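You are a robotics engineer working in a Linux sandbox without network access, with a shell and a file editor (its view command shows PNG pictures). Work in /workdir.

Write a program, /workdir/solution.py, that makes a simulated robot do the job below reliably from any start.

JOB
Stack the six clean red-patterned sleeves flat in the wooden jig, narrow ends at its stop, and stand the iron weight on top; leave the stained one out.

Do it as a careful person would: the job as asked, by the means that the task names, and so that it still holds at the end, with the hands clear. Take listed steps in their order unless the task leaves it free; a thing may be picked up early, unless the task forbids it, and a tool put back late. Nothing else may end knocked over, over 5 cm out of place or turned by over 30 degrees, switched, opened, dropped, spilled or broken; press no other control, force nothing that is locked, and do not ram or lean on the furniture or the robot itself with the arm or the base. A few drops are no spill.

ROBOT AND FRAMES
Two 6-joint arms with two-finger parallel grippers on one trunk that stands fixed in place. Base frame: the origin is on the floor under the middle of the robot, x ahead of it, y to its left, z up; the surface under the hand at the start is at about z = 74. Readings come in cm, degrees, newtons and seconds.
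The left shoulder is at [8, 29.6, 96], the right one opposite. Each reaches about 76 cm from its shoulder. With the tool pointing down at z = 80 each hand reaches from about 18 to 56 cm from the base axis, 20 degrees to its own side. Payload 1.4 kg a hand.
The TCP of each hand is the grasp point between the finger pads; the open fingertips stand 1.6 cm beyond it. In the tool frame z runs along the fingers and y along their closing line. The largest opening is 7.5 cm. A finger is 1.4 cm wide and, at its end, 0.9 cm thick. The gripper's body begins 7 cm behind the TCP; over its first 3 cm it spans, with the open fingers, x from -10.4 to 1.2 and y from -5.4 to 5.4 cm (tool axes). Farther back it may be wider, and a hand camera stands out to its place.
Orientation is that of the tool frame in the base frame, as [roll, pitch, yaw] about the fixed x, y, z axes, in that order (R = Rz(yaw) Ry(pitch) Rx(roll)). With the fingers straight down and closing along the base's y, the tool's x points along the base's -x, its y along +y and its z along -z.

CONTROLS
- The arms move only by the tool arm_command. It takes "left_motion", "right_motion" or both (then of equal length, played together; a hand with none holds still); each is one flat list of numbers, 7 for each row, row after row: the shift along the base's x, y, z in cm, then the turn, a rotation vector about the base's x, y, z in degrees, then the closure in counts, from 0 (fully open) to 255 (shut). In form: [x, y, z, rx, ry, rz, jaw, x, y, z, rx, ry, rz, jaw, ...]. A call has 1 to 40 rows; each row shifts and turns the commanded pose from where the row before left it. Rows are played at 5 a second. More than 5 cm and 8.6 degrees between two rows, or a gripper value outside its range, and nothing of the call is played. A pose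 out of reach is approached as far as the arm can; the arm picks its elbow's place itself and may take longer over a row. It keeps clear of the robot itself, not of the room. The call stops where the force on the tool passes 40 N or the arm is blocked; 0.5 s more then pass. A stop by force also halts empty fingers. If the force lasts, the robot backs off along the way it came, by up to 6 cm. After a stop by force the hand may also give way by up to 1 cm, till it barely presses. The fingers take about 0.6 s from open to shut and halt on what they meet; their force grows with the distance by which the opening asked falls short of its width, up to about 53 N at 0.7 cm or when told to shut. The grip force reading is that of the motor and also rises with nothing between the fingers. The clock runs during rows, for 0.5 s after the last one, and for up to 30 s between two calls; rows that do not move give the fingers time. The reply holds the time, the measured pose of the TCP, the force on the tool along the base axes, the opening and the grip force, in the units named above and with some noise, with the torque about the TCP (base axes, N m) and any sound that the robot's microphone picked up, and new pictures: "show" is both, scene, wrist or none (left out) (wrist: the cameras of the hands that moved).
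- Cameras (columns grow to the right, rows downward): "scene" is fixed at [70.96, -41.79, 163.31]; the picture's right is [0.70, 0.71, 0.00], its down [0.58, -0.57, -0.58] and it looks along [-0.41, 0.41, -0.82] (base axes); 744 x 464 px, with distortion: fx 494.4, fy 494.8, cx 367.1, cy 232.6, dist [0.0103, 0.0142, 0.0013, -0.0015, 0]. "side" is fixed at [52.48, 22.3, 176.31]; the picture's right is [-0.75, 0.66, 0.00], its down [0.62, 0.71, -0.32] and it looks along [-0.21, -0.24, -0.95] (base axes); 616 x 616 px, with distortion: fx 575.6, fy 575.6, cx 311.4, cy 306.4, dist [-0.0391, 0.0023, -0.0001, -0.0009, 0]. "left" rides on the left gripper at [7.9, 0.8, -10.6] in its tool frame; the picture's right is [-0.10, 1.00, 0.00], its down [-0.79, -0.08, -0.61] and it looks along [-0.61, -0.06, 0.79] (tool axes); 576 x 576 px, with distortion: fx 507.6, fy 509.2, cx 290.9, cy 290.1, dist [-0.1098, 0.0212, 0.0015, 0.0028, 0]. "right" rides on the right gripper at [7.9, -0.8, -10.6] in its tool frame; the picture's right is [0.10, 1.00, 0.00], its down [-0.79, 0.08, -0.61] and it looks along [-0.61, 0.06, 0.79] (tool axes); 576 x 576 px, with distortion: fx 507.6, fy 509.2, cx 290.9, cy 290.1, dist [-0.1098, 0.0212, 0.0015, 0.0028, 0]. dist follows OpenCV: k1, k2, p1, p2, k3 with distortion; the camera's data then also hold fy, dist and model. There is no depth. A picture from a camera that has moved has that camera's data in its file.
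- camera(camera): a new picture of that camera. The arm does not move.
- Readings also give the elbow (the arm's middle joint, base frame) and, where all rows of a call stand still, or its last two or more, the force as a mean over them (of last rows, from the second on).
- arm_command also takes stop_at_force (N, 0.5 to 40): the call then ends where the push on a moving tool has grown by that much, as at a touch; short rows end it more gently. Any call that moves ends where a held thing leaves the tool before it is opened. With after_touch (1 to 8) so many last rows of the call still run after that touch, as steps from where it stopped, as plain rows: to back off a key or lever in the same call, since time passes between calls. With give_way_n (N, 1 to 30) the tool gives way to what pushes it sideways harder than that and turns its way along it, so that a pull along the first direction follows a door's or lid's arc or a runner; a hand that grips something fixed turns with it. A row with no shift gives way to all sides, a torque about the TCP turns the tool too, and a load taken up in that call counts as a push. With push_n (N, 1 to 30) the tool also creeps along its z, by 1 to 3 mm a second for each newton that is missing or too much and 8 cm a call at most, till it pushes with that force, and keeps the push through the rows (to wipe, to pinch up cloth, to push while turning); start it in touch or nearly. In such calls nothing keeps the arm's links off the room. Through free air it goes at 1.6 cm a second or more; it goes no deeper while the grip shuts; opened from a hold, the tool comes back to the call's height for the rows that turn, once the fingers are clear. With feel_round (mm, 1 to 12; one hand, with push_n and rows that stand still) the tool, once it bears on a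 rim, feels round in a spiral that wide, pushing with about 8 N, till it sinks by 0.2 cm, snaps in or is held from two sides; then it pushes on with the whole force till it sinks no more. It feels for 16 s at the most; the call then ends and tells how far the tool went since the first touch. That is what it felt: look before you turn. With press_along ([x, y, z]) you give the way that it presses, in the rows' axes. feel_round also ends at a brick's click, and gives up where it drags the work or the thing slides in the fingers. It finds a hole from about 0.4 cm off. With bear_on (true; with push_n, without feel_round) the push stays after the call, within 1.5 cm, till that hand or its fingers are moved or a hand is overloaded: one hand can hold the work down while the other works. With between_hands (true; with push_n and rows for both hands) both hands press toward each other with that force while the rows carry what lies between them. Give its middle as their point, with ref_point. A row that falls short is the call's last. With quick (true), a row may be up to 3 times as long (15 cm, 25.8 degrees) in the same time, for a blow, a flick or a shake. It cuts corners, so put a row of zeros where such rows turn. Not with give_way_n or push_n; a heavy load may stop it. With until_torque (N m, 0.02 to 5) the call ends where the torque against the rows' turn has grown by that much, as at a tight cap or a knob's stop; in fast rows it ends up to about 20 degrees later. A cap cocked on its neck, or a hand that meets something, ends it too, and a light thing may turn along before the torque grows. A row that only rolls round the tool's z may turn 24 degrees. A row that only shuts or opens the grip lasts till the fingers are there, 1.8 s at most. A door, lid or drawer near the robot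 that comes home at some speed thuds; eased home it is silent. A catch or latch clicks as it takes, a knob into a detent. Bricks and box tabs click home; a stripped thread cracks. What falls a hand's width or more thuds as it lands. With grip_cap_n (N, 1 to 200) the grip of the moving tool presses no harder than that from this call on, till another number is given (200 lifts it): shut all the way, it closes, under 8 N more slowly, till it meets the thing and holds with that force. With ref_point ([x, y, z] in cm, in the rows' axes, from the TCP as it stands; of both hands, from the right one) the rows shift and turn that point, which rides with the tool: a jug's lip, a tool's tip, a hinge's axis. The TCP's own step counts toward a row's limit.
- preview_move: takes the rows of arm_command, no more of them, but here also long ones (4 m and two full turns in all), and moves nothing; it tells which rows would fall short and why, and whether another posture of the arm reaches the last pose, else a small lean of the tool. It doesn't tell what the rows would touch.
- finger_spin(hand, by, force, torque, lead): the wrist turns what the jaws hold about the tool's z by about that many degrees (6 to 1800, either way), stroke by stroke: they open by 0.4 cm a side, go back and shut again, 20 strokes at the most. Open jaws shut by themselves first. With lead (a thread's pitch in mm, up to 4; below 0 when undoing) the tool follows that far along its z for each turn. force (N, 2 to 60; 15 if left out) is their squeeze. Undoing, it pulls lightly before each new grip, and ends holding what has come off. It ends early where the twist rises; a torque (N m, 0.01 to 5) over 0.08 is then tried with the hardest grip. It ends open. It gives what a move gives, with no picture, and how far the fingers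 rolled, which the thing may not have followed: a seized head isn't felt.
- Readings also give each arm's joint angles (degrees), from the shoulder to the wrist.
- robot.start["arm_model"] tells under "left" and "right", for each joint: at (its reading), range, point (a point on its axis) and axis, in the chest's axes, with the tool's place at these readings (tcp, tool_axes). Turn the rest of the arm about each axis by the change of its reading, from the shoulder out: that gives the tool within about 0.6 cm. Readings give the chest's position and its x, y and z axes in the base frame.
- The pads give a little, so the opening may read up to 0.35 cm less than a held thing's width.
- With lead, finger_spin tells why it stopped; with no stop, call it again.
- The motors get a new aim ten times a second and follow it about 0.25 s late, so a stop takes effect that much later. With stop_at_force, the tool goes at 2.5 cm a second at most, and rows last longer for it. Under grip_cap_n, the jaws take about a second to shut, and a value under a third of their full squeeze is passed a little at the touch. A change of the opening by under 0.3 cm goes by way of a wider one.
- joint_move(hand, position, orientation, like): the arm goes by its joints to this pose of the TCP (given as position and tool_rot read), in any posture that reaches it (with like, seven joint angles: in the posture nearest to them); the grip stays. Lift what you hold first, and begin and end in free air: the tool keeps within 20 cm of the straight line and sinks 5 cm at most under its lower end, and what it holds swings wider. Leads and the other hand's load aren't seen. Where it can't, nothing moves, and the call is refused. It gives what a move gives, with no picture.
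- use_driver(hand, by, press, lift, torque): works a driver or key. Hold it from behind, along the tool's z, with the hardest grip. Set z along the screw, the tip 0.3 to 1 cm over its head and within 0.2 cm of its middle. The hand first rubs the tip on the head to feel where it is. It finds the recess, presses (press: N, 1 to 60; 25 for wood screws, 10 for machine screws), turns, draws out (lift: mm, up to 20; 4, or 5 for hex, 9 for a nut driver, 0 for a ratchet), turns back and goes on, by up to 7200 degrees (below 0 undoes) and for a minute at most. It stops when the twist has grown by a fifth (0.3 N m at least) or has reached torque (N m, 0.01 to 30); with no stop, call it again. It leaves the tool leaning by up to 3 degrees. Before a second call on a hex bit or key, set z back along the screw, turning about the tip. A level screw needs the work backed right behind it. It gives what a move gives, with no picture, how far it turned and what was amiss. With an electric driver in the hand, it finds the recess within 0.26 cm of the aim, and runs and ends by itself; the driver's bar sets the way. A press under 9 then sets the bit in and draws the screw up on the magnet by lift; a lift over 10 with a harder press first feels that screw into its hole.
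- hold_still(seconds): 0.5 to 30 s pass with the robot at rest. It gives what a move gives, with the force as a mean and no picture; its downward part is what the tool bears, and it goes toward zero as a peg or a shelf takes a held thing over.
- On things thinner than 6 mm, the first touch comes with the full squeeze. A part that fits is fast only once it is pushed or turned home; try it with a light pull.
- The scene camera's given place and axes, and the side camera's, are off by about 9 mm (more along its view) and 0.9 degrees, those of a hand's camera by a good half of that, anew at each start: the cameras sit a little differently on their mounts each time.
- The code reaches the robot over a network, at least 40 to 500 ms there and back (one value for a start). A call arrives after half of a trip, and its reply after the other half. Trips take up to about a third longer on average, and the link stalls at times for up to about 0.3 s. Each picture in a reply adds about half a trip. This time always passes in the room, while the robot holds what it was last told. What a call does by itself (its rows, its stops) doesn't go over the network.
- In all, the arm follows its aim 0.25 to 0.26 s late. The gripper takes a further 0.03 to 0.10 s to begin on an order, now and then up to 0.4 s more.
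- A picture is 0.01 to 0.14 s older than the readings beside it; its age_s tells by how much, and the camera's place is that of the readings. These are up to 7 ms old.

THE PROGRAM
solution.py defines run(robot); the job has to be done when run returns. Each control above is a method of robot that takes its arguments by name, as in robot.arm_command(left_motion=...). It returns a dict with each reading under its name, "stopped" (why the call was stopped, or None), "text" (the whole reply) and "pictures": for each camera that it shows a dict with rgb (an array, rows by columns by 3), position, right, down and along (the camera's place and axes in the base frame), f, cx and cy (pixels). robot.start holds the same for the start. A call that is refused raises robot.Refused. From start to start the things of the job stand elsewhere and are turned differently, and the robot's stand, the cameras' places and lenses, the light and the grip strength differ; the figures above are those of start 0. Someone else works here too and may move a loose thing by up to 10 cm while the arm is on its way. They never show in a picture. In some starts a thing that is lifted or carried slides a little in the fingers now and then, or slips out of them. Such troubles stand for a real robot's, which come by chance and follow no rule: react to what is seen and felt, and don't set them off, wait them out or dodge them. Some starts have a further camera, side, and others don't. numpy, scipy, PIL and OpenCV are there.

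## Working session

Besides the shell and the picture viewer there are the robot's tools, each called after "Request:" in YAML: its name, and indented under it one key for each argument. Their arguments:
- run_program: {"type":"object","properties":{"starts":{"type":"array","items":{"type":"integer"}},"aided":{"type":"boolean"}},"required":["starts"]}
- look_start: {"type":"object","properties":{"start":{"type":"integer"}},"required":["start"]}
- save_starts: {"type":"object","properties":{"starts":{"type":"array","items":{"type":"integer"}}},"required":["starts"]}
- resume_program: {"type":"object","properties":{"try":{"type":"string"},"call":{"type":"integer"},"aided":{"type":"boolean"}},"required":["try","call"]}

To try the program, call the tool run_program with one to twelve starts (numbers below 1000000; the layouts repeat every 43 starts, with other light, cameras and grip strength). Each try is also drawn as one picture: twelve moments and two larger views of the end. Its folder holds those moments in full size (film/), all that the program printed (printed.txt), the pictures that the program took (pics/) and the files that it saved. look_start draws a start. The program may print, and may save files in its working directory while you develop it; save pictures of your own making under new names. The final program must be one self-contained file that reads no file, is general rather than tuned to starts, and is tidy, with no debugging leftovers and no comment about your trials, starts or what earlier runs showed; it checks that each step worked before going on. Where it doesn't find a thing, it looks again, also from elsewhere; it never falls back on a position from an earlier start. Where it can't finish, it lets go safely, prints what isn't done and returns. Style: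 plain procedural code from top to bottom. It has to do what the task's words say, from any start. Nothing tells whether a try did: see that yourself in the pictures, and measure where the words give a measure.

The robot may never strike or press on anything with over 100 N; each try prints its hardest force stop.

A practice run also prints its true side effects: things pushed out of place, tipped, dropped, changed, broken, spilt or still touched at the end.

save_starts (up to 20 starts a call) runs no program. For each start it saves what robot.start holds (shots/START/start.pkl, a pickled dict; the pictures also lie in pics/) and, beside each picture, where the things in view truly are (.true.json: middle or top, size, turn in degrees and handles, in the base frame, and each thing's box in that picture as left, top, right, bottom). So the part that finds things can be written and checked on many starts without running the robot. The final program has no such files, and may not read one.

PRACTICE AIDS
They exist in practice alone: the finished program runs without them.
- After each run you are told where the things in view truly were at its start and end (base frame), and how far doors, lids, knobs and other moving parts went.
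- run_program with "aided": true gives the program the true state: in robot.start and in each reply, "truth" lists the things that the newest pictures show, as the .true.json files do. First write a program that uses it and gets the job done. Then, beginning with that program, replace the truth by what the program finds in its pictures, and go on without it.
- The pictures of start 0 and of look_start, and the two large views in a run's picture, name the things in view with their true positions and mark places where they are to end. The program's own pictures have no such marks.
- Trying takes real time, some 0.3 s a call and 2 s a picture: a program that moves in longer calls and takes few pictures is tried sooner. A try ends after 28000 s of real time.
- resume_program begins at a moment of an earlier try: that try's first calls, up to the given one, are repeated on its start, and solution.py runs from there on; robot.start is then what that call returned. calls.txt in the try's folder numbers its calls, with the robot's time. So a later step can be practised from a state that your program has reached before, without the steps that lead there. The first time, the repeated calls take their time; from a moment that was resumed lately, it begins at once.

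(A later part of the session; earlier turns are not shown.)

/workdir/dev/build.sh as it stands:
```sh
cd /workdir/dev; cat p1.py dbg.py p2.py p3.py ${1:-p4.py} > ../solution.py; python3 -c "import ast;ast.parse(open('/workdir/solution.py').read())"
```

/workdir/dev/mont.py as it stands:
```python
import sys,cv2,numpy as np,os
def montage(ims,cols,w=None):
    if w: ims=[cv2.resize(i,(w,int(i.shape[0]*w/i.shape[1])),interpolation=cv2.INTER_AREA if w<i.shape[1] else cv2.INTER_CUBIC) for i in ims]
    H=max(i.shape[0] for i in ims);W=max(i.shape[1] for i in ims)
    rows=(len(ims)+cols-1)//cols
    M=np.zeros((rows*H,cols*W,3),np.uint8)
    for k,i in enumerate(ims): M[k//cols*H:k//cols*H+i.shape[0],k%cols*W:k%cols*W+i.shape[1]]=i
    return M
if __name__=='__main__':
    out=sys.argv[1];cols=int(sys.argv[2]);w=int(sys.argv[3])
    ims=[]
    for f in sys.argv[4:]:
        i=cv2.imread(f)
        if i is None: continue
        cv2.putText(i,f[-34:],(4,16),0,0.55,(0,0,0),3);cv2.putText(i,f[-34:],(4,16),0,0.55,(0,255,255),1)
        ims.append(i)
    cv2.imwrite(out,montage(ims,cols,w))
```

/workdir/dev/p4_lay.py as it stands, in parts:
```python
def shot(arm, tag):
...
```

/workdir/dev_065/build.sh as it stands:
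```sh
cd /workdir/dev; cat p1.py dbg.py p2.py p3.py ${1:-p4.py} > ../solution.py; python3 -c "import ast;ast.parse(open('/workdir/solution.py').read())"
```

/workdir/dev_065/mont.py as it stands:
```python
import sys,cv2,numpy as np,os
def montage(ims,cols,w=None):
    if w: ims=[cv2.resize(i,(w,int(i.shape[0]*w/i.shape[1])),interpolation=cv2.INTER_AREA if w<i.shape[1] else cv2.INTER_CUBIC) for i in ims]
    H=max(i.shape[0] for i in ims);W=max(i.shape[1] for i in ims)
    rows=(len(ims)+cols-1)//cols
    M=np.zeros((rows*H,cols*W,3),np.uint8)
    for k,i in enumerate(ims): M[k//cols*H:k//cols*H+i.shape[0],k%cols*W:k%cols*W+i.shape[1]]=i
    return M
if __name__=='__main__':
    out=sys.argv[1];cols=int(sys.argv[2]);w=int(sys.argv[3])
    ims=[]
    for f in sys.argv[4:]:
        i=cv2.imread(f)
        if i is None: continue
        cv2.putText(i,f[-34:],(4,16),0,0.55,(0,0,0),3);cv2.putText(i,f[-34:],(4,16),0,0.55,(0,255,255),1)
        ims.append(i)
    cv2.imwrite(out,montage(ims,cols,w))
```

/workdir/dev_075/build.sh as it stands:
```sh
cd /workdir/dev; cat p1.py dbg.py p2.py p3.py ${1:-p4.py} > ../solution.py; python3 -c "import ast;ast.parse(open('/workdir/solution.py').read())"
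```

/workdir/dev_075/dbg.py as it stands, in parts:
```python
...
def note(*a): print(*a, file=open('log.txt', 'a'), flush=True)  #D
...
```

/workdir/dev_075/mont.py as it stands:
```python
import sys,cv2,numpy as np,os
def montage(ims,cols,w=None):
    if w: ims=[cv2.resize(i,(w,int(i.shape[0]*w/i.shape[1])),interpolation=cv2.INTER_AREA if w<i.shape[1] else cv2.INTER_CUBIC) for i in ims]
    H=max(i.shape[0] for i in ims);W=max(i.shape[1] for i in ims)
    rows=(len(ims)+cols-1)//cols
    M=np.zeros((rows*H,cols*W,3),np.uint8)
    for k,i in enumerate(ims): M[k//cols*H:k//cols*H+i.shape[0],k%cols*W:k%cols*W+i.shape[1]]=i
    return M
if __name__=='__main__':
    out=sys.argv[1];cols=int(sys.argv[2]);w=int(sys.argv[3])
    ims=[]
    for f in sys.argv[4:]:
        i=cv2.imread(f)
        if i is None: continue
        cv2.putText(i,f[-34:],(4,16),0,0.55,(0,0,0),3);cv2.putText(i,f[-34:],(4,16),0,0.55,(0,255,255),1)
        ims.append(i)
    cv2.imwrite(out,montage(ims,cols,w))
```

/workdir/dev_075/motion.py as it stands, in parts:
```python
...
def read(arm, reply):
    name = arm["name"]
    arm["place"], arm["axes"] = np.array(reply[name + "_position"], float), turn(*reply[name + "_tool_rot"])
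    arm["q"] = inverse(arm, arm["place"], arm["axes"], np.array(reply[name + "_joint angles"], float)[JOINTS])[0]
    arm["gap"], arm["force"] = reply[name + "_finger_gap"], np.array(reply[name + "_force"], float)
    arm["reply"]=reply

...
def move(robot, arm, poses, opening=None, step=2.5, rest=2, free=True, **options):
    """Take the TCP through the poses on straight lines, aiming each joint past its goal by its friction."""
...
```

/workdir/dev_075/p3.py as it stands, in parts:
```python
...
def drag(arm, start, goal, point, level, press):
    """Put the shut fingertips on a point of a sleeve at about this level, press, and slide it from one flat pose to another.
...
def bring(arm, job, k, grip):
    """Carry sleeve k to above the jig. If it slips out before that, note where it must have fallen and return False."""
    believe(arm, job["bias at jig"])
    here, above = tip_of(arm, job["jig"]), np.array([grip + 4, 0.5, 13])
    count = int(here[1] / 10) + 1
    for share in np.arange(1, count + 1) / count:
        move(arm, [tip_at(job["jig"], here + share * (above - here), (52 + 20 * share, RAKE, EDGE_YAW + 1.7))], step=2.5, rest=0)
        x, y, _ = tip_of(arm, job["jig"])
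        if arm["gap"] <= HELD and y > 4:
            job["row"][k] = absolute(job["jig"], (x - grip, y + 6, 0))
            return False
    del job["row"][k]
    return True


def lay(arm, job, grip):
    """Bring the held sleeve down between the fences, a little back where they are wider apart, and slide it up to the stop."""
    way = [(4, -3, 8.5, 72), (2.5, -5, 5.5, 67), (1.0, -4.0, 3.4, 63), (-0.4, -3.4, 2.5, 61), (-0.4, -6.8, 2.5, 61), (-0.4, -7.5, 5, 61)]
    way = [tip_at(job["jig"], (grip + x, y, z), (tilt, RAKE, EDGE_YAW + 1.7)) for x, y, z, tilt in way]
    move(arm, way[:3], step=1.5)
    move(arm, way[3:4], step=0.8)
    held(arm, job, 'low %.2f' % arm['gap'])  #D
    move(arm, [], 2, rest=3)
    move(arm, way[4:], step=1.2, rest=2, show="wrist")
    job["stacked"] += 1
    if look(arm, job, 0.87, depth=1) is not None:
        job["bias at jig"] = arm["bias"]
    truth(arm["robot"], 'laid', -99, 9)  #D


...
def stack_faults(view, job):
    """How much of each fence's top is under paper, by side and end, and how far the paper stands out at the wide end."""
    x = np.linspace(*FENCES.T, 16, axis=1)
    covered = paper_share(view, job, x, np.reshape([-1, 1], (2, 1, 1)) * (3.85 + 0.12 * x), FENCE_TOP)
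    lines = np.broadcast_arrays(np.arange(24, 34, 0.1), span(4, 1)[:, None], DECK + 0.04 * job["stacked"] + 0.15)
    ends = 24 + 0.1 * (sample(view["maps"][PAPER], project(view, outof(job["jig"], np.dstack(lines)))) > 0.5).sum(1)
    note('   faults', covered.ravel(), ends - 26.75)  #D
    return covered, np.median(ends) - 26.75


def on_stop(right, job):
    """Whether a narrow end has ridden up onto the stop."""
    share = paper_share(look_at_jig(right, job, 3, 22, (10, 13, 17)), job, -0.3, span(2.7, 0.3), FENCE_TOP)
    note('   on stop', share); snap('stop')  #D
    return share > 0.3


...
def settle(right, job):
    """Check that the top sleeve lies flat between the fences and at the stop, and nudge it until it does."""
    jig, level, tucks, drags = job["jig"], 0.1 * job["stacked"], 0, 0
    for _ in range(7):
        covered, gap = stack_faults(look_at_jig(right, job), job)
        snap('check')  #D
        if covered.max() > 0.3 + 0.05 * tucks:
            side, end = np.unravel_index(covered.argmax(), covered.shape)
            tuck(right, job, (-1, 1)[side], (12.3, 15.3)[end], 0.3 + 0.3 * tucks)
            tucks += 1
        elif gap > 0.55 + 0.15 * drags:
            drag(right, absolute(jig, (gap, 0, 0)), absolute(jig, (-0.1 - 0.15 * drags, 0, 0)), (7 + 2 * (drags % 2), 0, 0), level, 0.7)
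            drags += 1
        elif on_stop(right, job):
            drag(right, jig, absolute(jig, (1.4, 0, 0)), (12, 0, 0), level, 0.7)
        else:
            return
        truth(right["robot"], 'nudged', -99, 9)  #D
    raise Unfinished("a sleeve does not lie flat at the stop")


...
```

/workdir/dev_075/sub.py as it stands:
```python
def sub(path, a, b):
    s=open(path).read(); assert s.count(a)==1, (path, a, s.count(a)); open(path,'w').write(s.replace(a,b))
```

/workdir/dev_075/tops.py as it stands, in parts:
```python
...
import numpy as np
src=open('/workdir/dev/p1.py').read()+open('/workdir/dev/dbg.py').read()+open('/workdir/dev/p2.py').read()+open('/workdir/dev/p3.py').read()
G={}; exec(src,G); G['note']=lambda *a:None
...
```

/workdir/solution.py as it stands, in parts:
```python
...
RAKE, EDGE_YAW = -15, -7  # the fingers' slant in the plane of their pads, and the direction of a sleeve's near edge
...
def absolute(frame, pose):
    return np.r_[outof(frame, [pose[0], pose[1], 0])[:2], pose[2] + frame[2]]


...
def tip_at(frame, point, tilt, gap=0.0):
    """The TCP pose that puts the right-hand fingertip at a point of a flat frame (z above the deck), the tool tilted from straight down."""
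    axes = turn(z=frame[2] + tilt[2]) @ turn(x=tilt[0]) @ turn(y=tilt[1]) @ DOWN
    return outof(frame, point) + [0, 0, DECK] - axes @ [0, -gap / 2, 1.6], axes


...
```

```bash
cd /workdir && python3 - <<'E'
import glob,re,numpy as np
for f in sorted(glob.glob('runs/07[025]*/log.txt')):
    k=None; seq=[]
    for l in open(f):
        if l.startswith('SLEEVE'): k=int(l.split()[1]); seq=[]
        m=re.match(r'\s*sleeve \d \[(.*?)\]',l)
        if m: seq.append('(%.1f %.1f %.0f)'%tuple(map(float,m[1].split())))
        m=re.match(r'\s*shut (\S+) \[(.*?)\] (\S+)',l)
        if m and not 14.8<float(m[1])<15.8: print(f[5:17],k,m[1],m[2],*seq)
E
```

```text
070_start101 6 15.94 15.7  -2.36  0.89 (-0.1 59.6 1) (-1.7 49.7 2) (-1.8 39.8 1) (-2.0 30.6 1) (-1.9 32.1 -0)
070_start46/ 6 18.6 18.59 -1.92  2.66 (-0.3 58.4 -1) (-1.5 49.2 0) (-1.9 39.9 0) (-4.0 29.1 -0) (-3.9 29.9 -1) (-4.4 28.9 -1)
070_start55/ 4 14.8 14.66 -2.27  1.5  (0.5 43.5 1)
072_start87/ 1 14.65 15.22 -2.02  1.93 (0.5 23.9 -1)
075_start86/ 6 16.15 15.95 -2.13  1.48 (-0.3 58.5 0) (-1.2 49.9 -1) (-1.6 39.9 -0) (-2.1 30.8 1) (-2.1 29.2 -0)
```

```bash
cd /workdir && python3 - <<'E'
import sys; sys.path.insert(0,'dev')
from sub import sub
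p='dev/p3.py'
sub(p,"(52 + 20 * share, RAKE, EDGE_YAW + 1.7))]","(52 + 20 * share, RAKE, EDGE_YAW))]")
sub(p,'''    """Bring the held sleeve down between the fences, a little back where they are wider apart, and slide it up to the stop."""
    way = [(4, -3, 8.5, 72), (2.5, -5, 5.5, 67), (1.0, -4.0, 3.4, 63), (-0.4, -3.4, 2.5, 61), (-0.4, -6.8, 2.5, 61), (-0.4, -7.5, 5, 61)]
    way = [tip_at(job["jig"], (grip + x, y, z), (tilt, RAKE, EDGE_YAW + 1.7)) for x, y, z, tilt in way]''',
'''    """Bring the held sleeve down between the fences, a little back where they are wider apart, and slide it up to the stop.

    It keeps to the near side: an edge on a near fence can be tucked in, but paper pushed into a far fence kinks."""
    way = [(4, -3, 8.5, 72), (2.5, -5, 5.5, 67), (1.0, -4.0, 3.4, 63), (-0.4, -3.5, 2.5, 61), (-0.4, -6.8, 2.5, 61), (-0.4, -7.5, 5, 61)]
    way = [tip_at(job["jig"], (grip + x, y, z), (tilt, RAKE, EDGE_YAW)) for x, y, z, tilt in way]''')
sub(p,'''    """How much of each fence's top is under paper, by side and end, and how far the paper stands out at the wide end."""''',
'''    """How much of each fence's top is under paper, by side and end, and how far the paper stands out at the wide end.

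    A raised corner seems to stand out too, so the part of that end counts that does so least."""''')
sub(p,"return covered, np.median(ends) - 26.75","return covered, np.percentile(ends, 25) - 26.75")
sub(p,'''    for _ in range(7):
        covered, gap''','''    for _ in range(9):
        covered, gap''')
sub(p,'''        elif gap > 0.55 + 0.15 * drags:
            drag(right, absolute(jig, (gap, 0, 0)), absolute(jig, (-0.1 - 0.15 * drags, 0, 0)), (7 + 2 * (drags % 2), 0, 0), level, 0.7)
            drags += 1
        elif on_stop(right, job):
            drag(right, jig, absolute(jig, (1.4, 0, 0)), (12, 0, 0), level, 0.7)
        else:''','''        elif on_stop(right, job):
            drag(right, jig, absolute(jig, (1.4, 0, 0)), (12, 0, 0), level, 0.7)
            drags = 0
        elif gap > 0.5 + 0.25 * drags:
            drag(right, absolute(jig, (min(gap, 1.6), 0, 0)), absolute(jig, (-0.15, 0, 0)), (7 + 2 * (drags % 2), 0, 0), level, 0.7)
            drags += gap < 1.6
        else:''')
E
sh dev/build.sh; grep -n "def settle" -A22 solution.py
```

```text
872:def settle(right, job):
873-    """Check that the top sleeve lies flat between the fences and at the stop, and nudge it until it does."""
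874-    jig, level, tucks, drags = job["jig"], 0.1 * job["stacked"], 0, 0
875-    for _ in range(9):
876-        covered, gap = stack_faults(look_at_jig(right, job), job)
877-        snap('check')  #D
878-        if covered.max() > 0.3 + 0.05 * tucks:
879-            side, end = np.unravel_index(covered.argmax(), covered.shape)
880-            tuck(right, job, (-1, 1)[side], (12.3, 15.3)[end], 0.3 + 0.3 * tucks)
881-            tucks += 1
882-        elif on_stop(right, job):
883-            drag(right, jig, absolute(jig, (1.4, 0, 0)), (12, 0, 0), level, 0.7)
884-            drags = 0
885-        elif gap > 0.5 + 0.25 * drags:
886-            drag(right, absolute(jig, (min(gap, 1.6), 0, 0)), absolute(jig, (-0.15, 0, 0)), (7 + 2 * (drags % 2), 0, 0), level, 0.7)
887-            drags += gap < 1.6
888-        else:
889-            return
890-        truth(right["robot"], 'nudged', -99, 9)  #D
891-    raise Unfinished("a sleeve does not lie flat at the stop")
892-
893-
894-def make_room(right, job):
```

```bash
cd /workdir && python3 - <<'E'
import sys; sys.path.insert(0,'dev')
from sub import sub
sub('dev/p3.py',"            drags = 0\n","")
s=open('dev/p4_lay.py').read()
s+='''    job['stacked'] += 1
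    try:
        settle(arm, job)
    except Unfinished as e:
        note('UNFINISHED', e)
    move(arm, way[5:], 2, step=1.2, rest=2); shot(arm, 'settled')
'''
open('dev/p4_lay.py','w').write(s)
E
sh dev/build.sh p4_lay.py; echo "dict(yaw=-3, dx=-0.5, dy=1.4)" > dev/variant.txt
```

```text
(no output)
```

Request:
resume_program:
  try: "075_start98"
  call: 184
  aided: true

```text
start 98: the program ran to its end; ended at 411 s after 28 calls; force stops 0; side effects: none; picture: runs/085_start98/film.png
truly, at the start (base frame, cm): red-patterned sleeve middle [33.4, 34.2, 75.0]; red-patterned sleeve middle [33.7, 26.9, 75.0]; red-patterned sleeve middle [34.0, 20.1, 75.0]; red-patterned sleeve middle [33.4, 12.9, 75.0]; red-patterned sleeve middle [34.0, -1.1, 75.0]; red-patterned sleeve middle [33.4, -8.2, 75.0]; round iron weight middle [59.0, -15.3, 76.3], turned -180.0 degrees; red locking key middle [23.5, -42.0, 75.0], turned -83.0 degrees; red locking key middle [31.5, -42.0, 75.0], turned -98.0 degrees; stained red-patterned sleeve middle [33.7, 6.1, 75.0]; steel printing frame middle [26.0, -59.5, 74.9], turned -90.0 degrees; spit picture block middle [42.8, -46.5, 75.2], turned -2.0 degrees; letter a block middle [42.8, -40.0, 75.2], turned -87.0 degrees; letter r block middle [42.8, -53.0, 75.2], turned -96.0 degrees; letter o block middle [50.5, -45.6, 75.2], turned -85.0 degrees; letter m block middle [50.5, -40.0, 75.2], turned -94.0 degrees
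truly, at the end (base frame, cm): red-patterned sleeve middle [33.5, -24.0, 75.5]; red-patterned sleeve middle [33.5, -24.5, 75.5]; red-patterned sleeve middle [33.5, -24.8, 75.4]; red-patterned sleeve middle [33.5, -24.9, 75.4]; red-patterned sleeve middle [33.5, -24.4, 75.2]; round iron weight middle [59.0, -15.3, 76.3], turned -180.0 degrees; red locking key middle [31.5, -42.0, 75.0], turned -98.0 degrees; letter a block middle [42.8, -40.0, 75.2], turned -87.0 degrees; spit picture block middle [42.8, -46.5, 75.2], turned -2.0 degrees; letter m block middle [50.5, -40.0, 75.2], turned -94.0 degrees; letter o block middle [50.5, -45.6, 75.2], turned -85.0 degrees; letter r block middle [42.8, -53.0, 75.2], turned -96.0 degrees; stained red-patterned sleeve middle [32.8, -8.0, 75.0]; letter a block middle [50.5, -51.1, 75.2], turned 88.0 degrees; steel printing frame middle [26.0, -59.5, 74.9], turned -90.0 degrees; letter s block middle [50.5, -56.7, 75.2], turned -93.0 degrees
```

```bash
cd /workdir && echo "dict(yaw=-6, dy=-1.3)" > dev/variant.txt
```

```text
(no output)
```

Request:
resume_program:
  try: "075_start98"
  call: 184
  aided: true

```text
start 98: the program ran to its end; ended at 449 s after 47 calls; force stops 0; side effects: none; picture: runs/086_start98/film.png
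truly, at the start (base frame, cm): red-patterned sleeve middle [33.4, 34.2, 75.0]; red-patterned sleeve middle [33.7, 26.9, 75.0]; red-patterned sleeve middle [34.0, 20.1, 75.0]; red-patterned sleeve middle [33.4, 12.9, 75.0]; red-patterned sleeve middle [34.0, -1.1, 75.0]; red-patterned sleeve middle [33.4, -8.2, 75.0]; round iron weight middle [59.0, -15.3, 76.3], turned -180.0 degrees; red locking key middle [23.5, -42.0, 75.0], turned -83.0 degrees; red locking key middle [31.5, -42.0, 75.0], turned -98.0 degrees; stained red-patterned sleeve middle [33.7, 6.1, 75.0]; steel printing frame middle [26.0, -59.5, 74.9], turned -90.0 degrees; spit picture block middle [42.8, -46.5, 75.2], turned -2.0 degrees; letter a block middle [42.8, -40.0, 75.2], turned -87.0 degrees; letter r block middle [42.8, -53.0, 75.2], turned -96.0 degrees; letter o block middle [50.5, -45.6, 75.2], turned -85.0 degrees; letter m block middle [50.5, -40.0, 75.2], turned -94.0 degrees
truly, at the end (base frame, cm): red-patterned sleeve middle [33.5, -24.4, 75.6]; red-patterned sleeve middle [33.5, -24.2, 75.5]; red-patterned sleeve middle [33.5, -24.5, 75.4]; red-patterned sleeve middle [33.5, -24.7, 75.4]; red-patterned sleeve middle [33.5, -24.1, 75.2]; round iron weight middle [59.0, -15.3, 76.3], turned -180.0 degrees; letter a block middle [42.8, -40.0, 75.2], turned -87.0 degrees; red locking key middle [23.5, -42.0, 75.0], turned -83.0 degrees; spit picture block middle [42.8, -46.5, 75.2], turned -2.0 degrees; letter m block middle [50.5, -40.0, 75.2], turned -94.0 degrees; letter o block middle [50.5, -45.6, 75.2], turned -85.0 degrees; letter r block middle [42.8, -53.0, 75.2], turned -96.0 degrees; letter a block middle [50.5, -51.1, 75.2], turned 88.0 degrees; steel printing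 frame middle [26.0, -59.5, 74.9], turned -90.0 degrees; stained red-patterned sleeve middle [32.8, -8.0, 75.0]; letter s block middle [50.5, -56.7, 75.2], turned -93.0 degrees
```

```bash
cd /workdir; for r in 085 086; do grep -hE "VARIANT|CORN|shut|faults|on stop|drag|UNFIN|tucked|stopped" runs/${r}_start98/log.txt | cut -c1-200; done; python3 dev/mont.py dev/a.png 6 300 runs/08[56]_start98/s*.jpg
```

```text
VARIANT dict(yaw=-3, dx=-0.5, dy=1.4)
   shut 15.61 [15.9  -2.11  1.81] 0.13
   CORN way3 C [13.6  1.3  2.1] top 3.5 [-0.1 -1.4  2.8] [26.2 -4.9  3.1] [26.8  6.6  0.3] [0.  3.5 0.2]
   CORN out C [13.7  0.7  0.5] top 0.6 [0.  3.5 0.5] [ 0.  -2.1  0.5] [26.8 -5.3  0.5] [26.8  6.7  0.5]
   faults [0.05 0.   0.01 0.  ] [0.15 0.15 0.15 0.15 0.15 0.15 0.15 0.15 0.15]
   on stop 0.0
   CORN settled C [13.7  0.7  0.5] top 0.6 [0.  3.5 0.5] [ 0.  -2.1  0.5] [26.8 -5.3  0.5] [26.8  6.7  0.5]
VARIANT dict(yaw=-6, dy=-1.3)
   shut 15.63 [15.96 -2.09  1.86] 0.13
   CORN way3 C [14.5 -1.2  1.6] top 3.3 [0.9 1.6 0.6] [ 0.8 -3.7  2.5] [27.6 -7.1  2.9] [27.7  4.5  0.5]
   CORN out C [14.5 -1.2  1.4] top 2.7 [0.9 1.7 0.9] [ 0.8 -3.6  2.5] [27.6 -7.2  2.7] [27.7  4.5  0.5]
   faults [0.7  0.99 0.02 0.01] [3.05 2.45 1.95 1.65 1.45 1.25 1.15 1.15 1.05]
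     HELD tucked tip [15.  -5.4 -0. ] NF [-0.  19.9  0.3] NN [-0.1 14.3  0.3] WN [26.6 10.6  0.3] WF [26.8 22.6  0.4] C [13.6 16.8  0.4]
   faults [0.01 0.   0.01 0.  ] [0.75 0.85 0.85 0.95 0.95 1.05 1.15 1.15 1.15]
   on stop 0.0
   drag [-1. -0.  0.] (7, 0, 0) (0, -8, np.float64(72.4032794390796))
   faults [0.03 0.   0.01 0.  ] [0.05 0.05 0.05 0.15 0.15 0.15 0.25 0.25 0.25]
   on stop 0.0
   CORN settled C [13.7  0.3  0.6] top 0.8 [0.1 3.4 0.5] [-0.1 -2.2  0.8] [26.6 -6.1  0.5] [26.9  5.9  0.5]
```

View /workdir/dev/a.png

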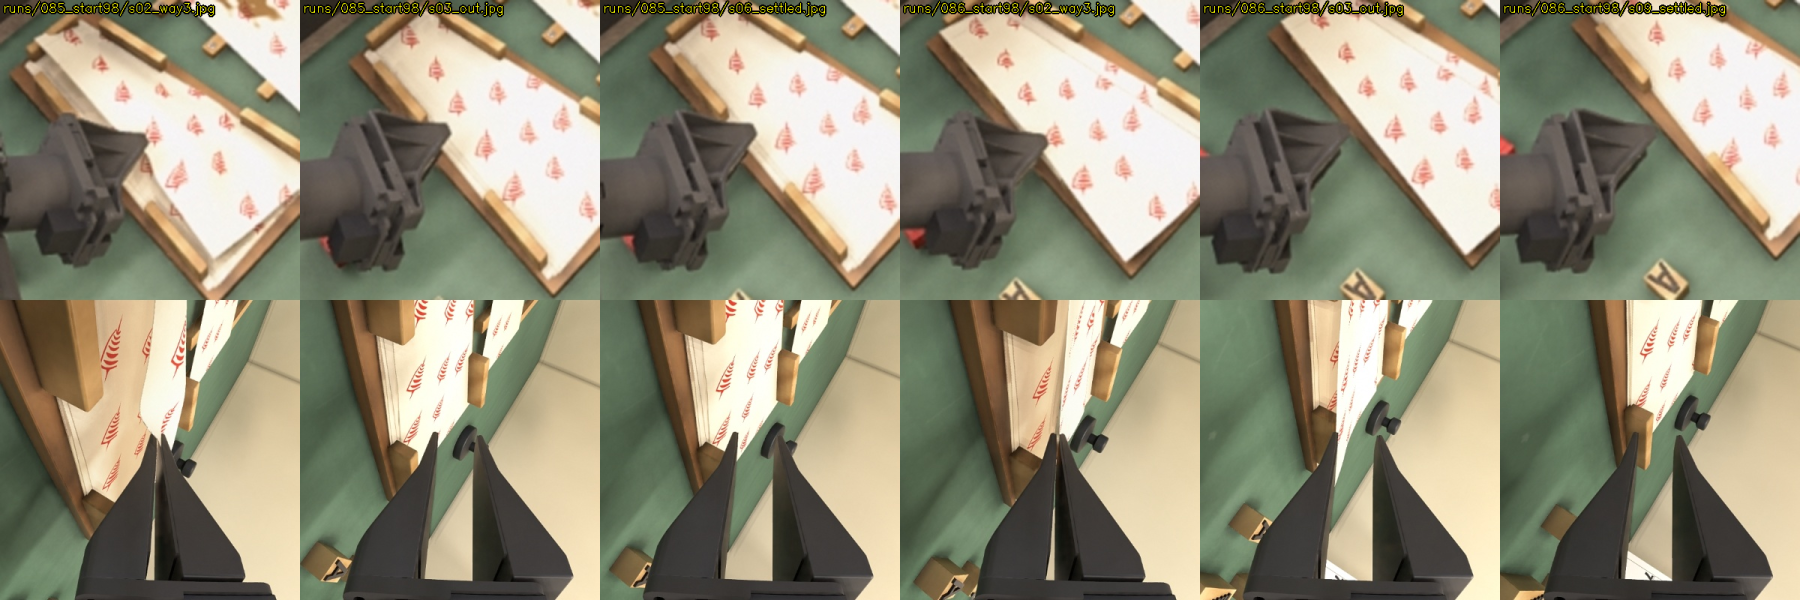

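```bash
cd /workdir && sh dev/build.sh; grep -c p4_lay solution.py; tail -3 solution.py
```

```text
0
        except (Unfinished, robot.Refused) as reason:
            print("Not done: taking the %s hand clear, because %s." % (arm["name"], reason))
    truth(robot, 'end')  #D
```

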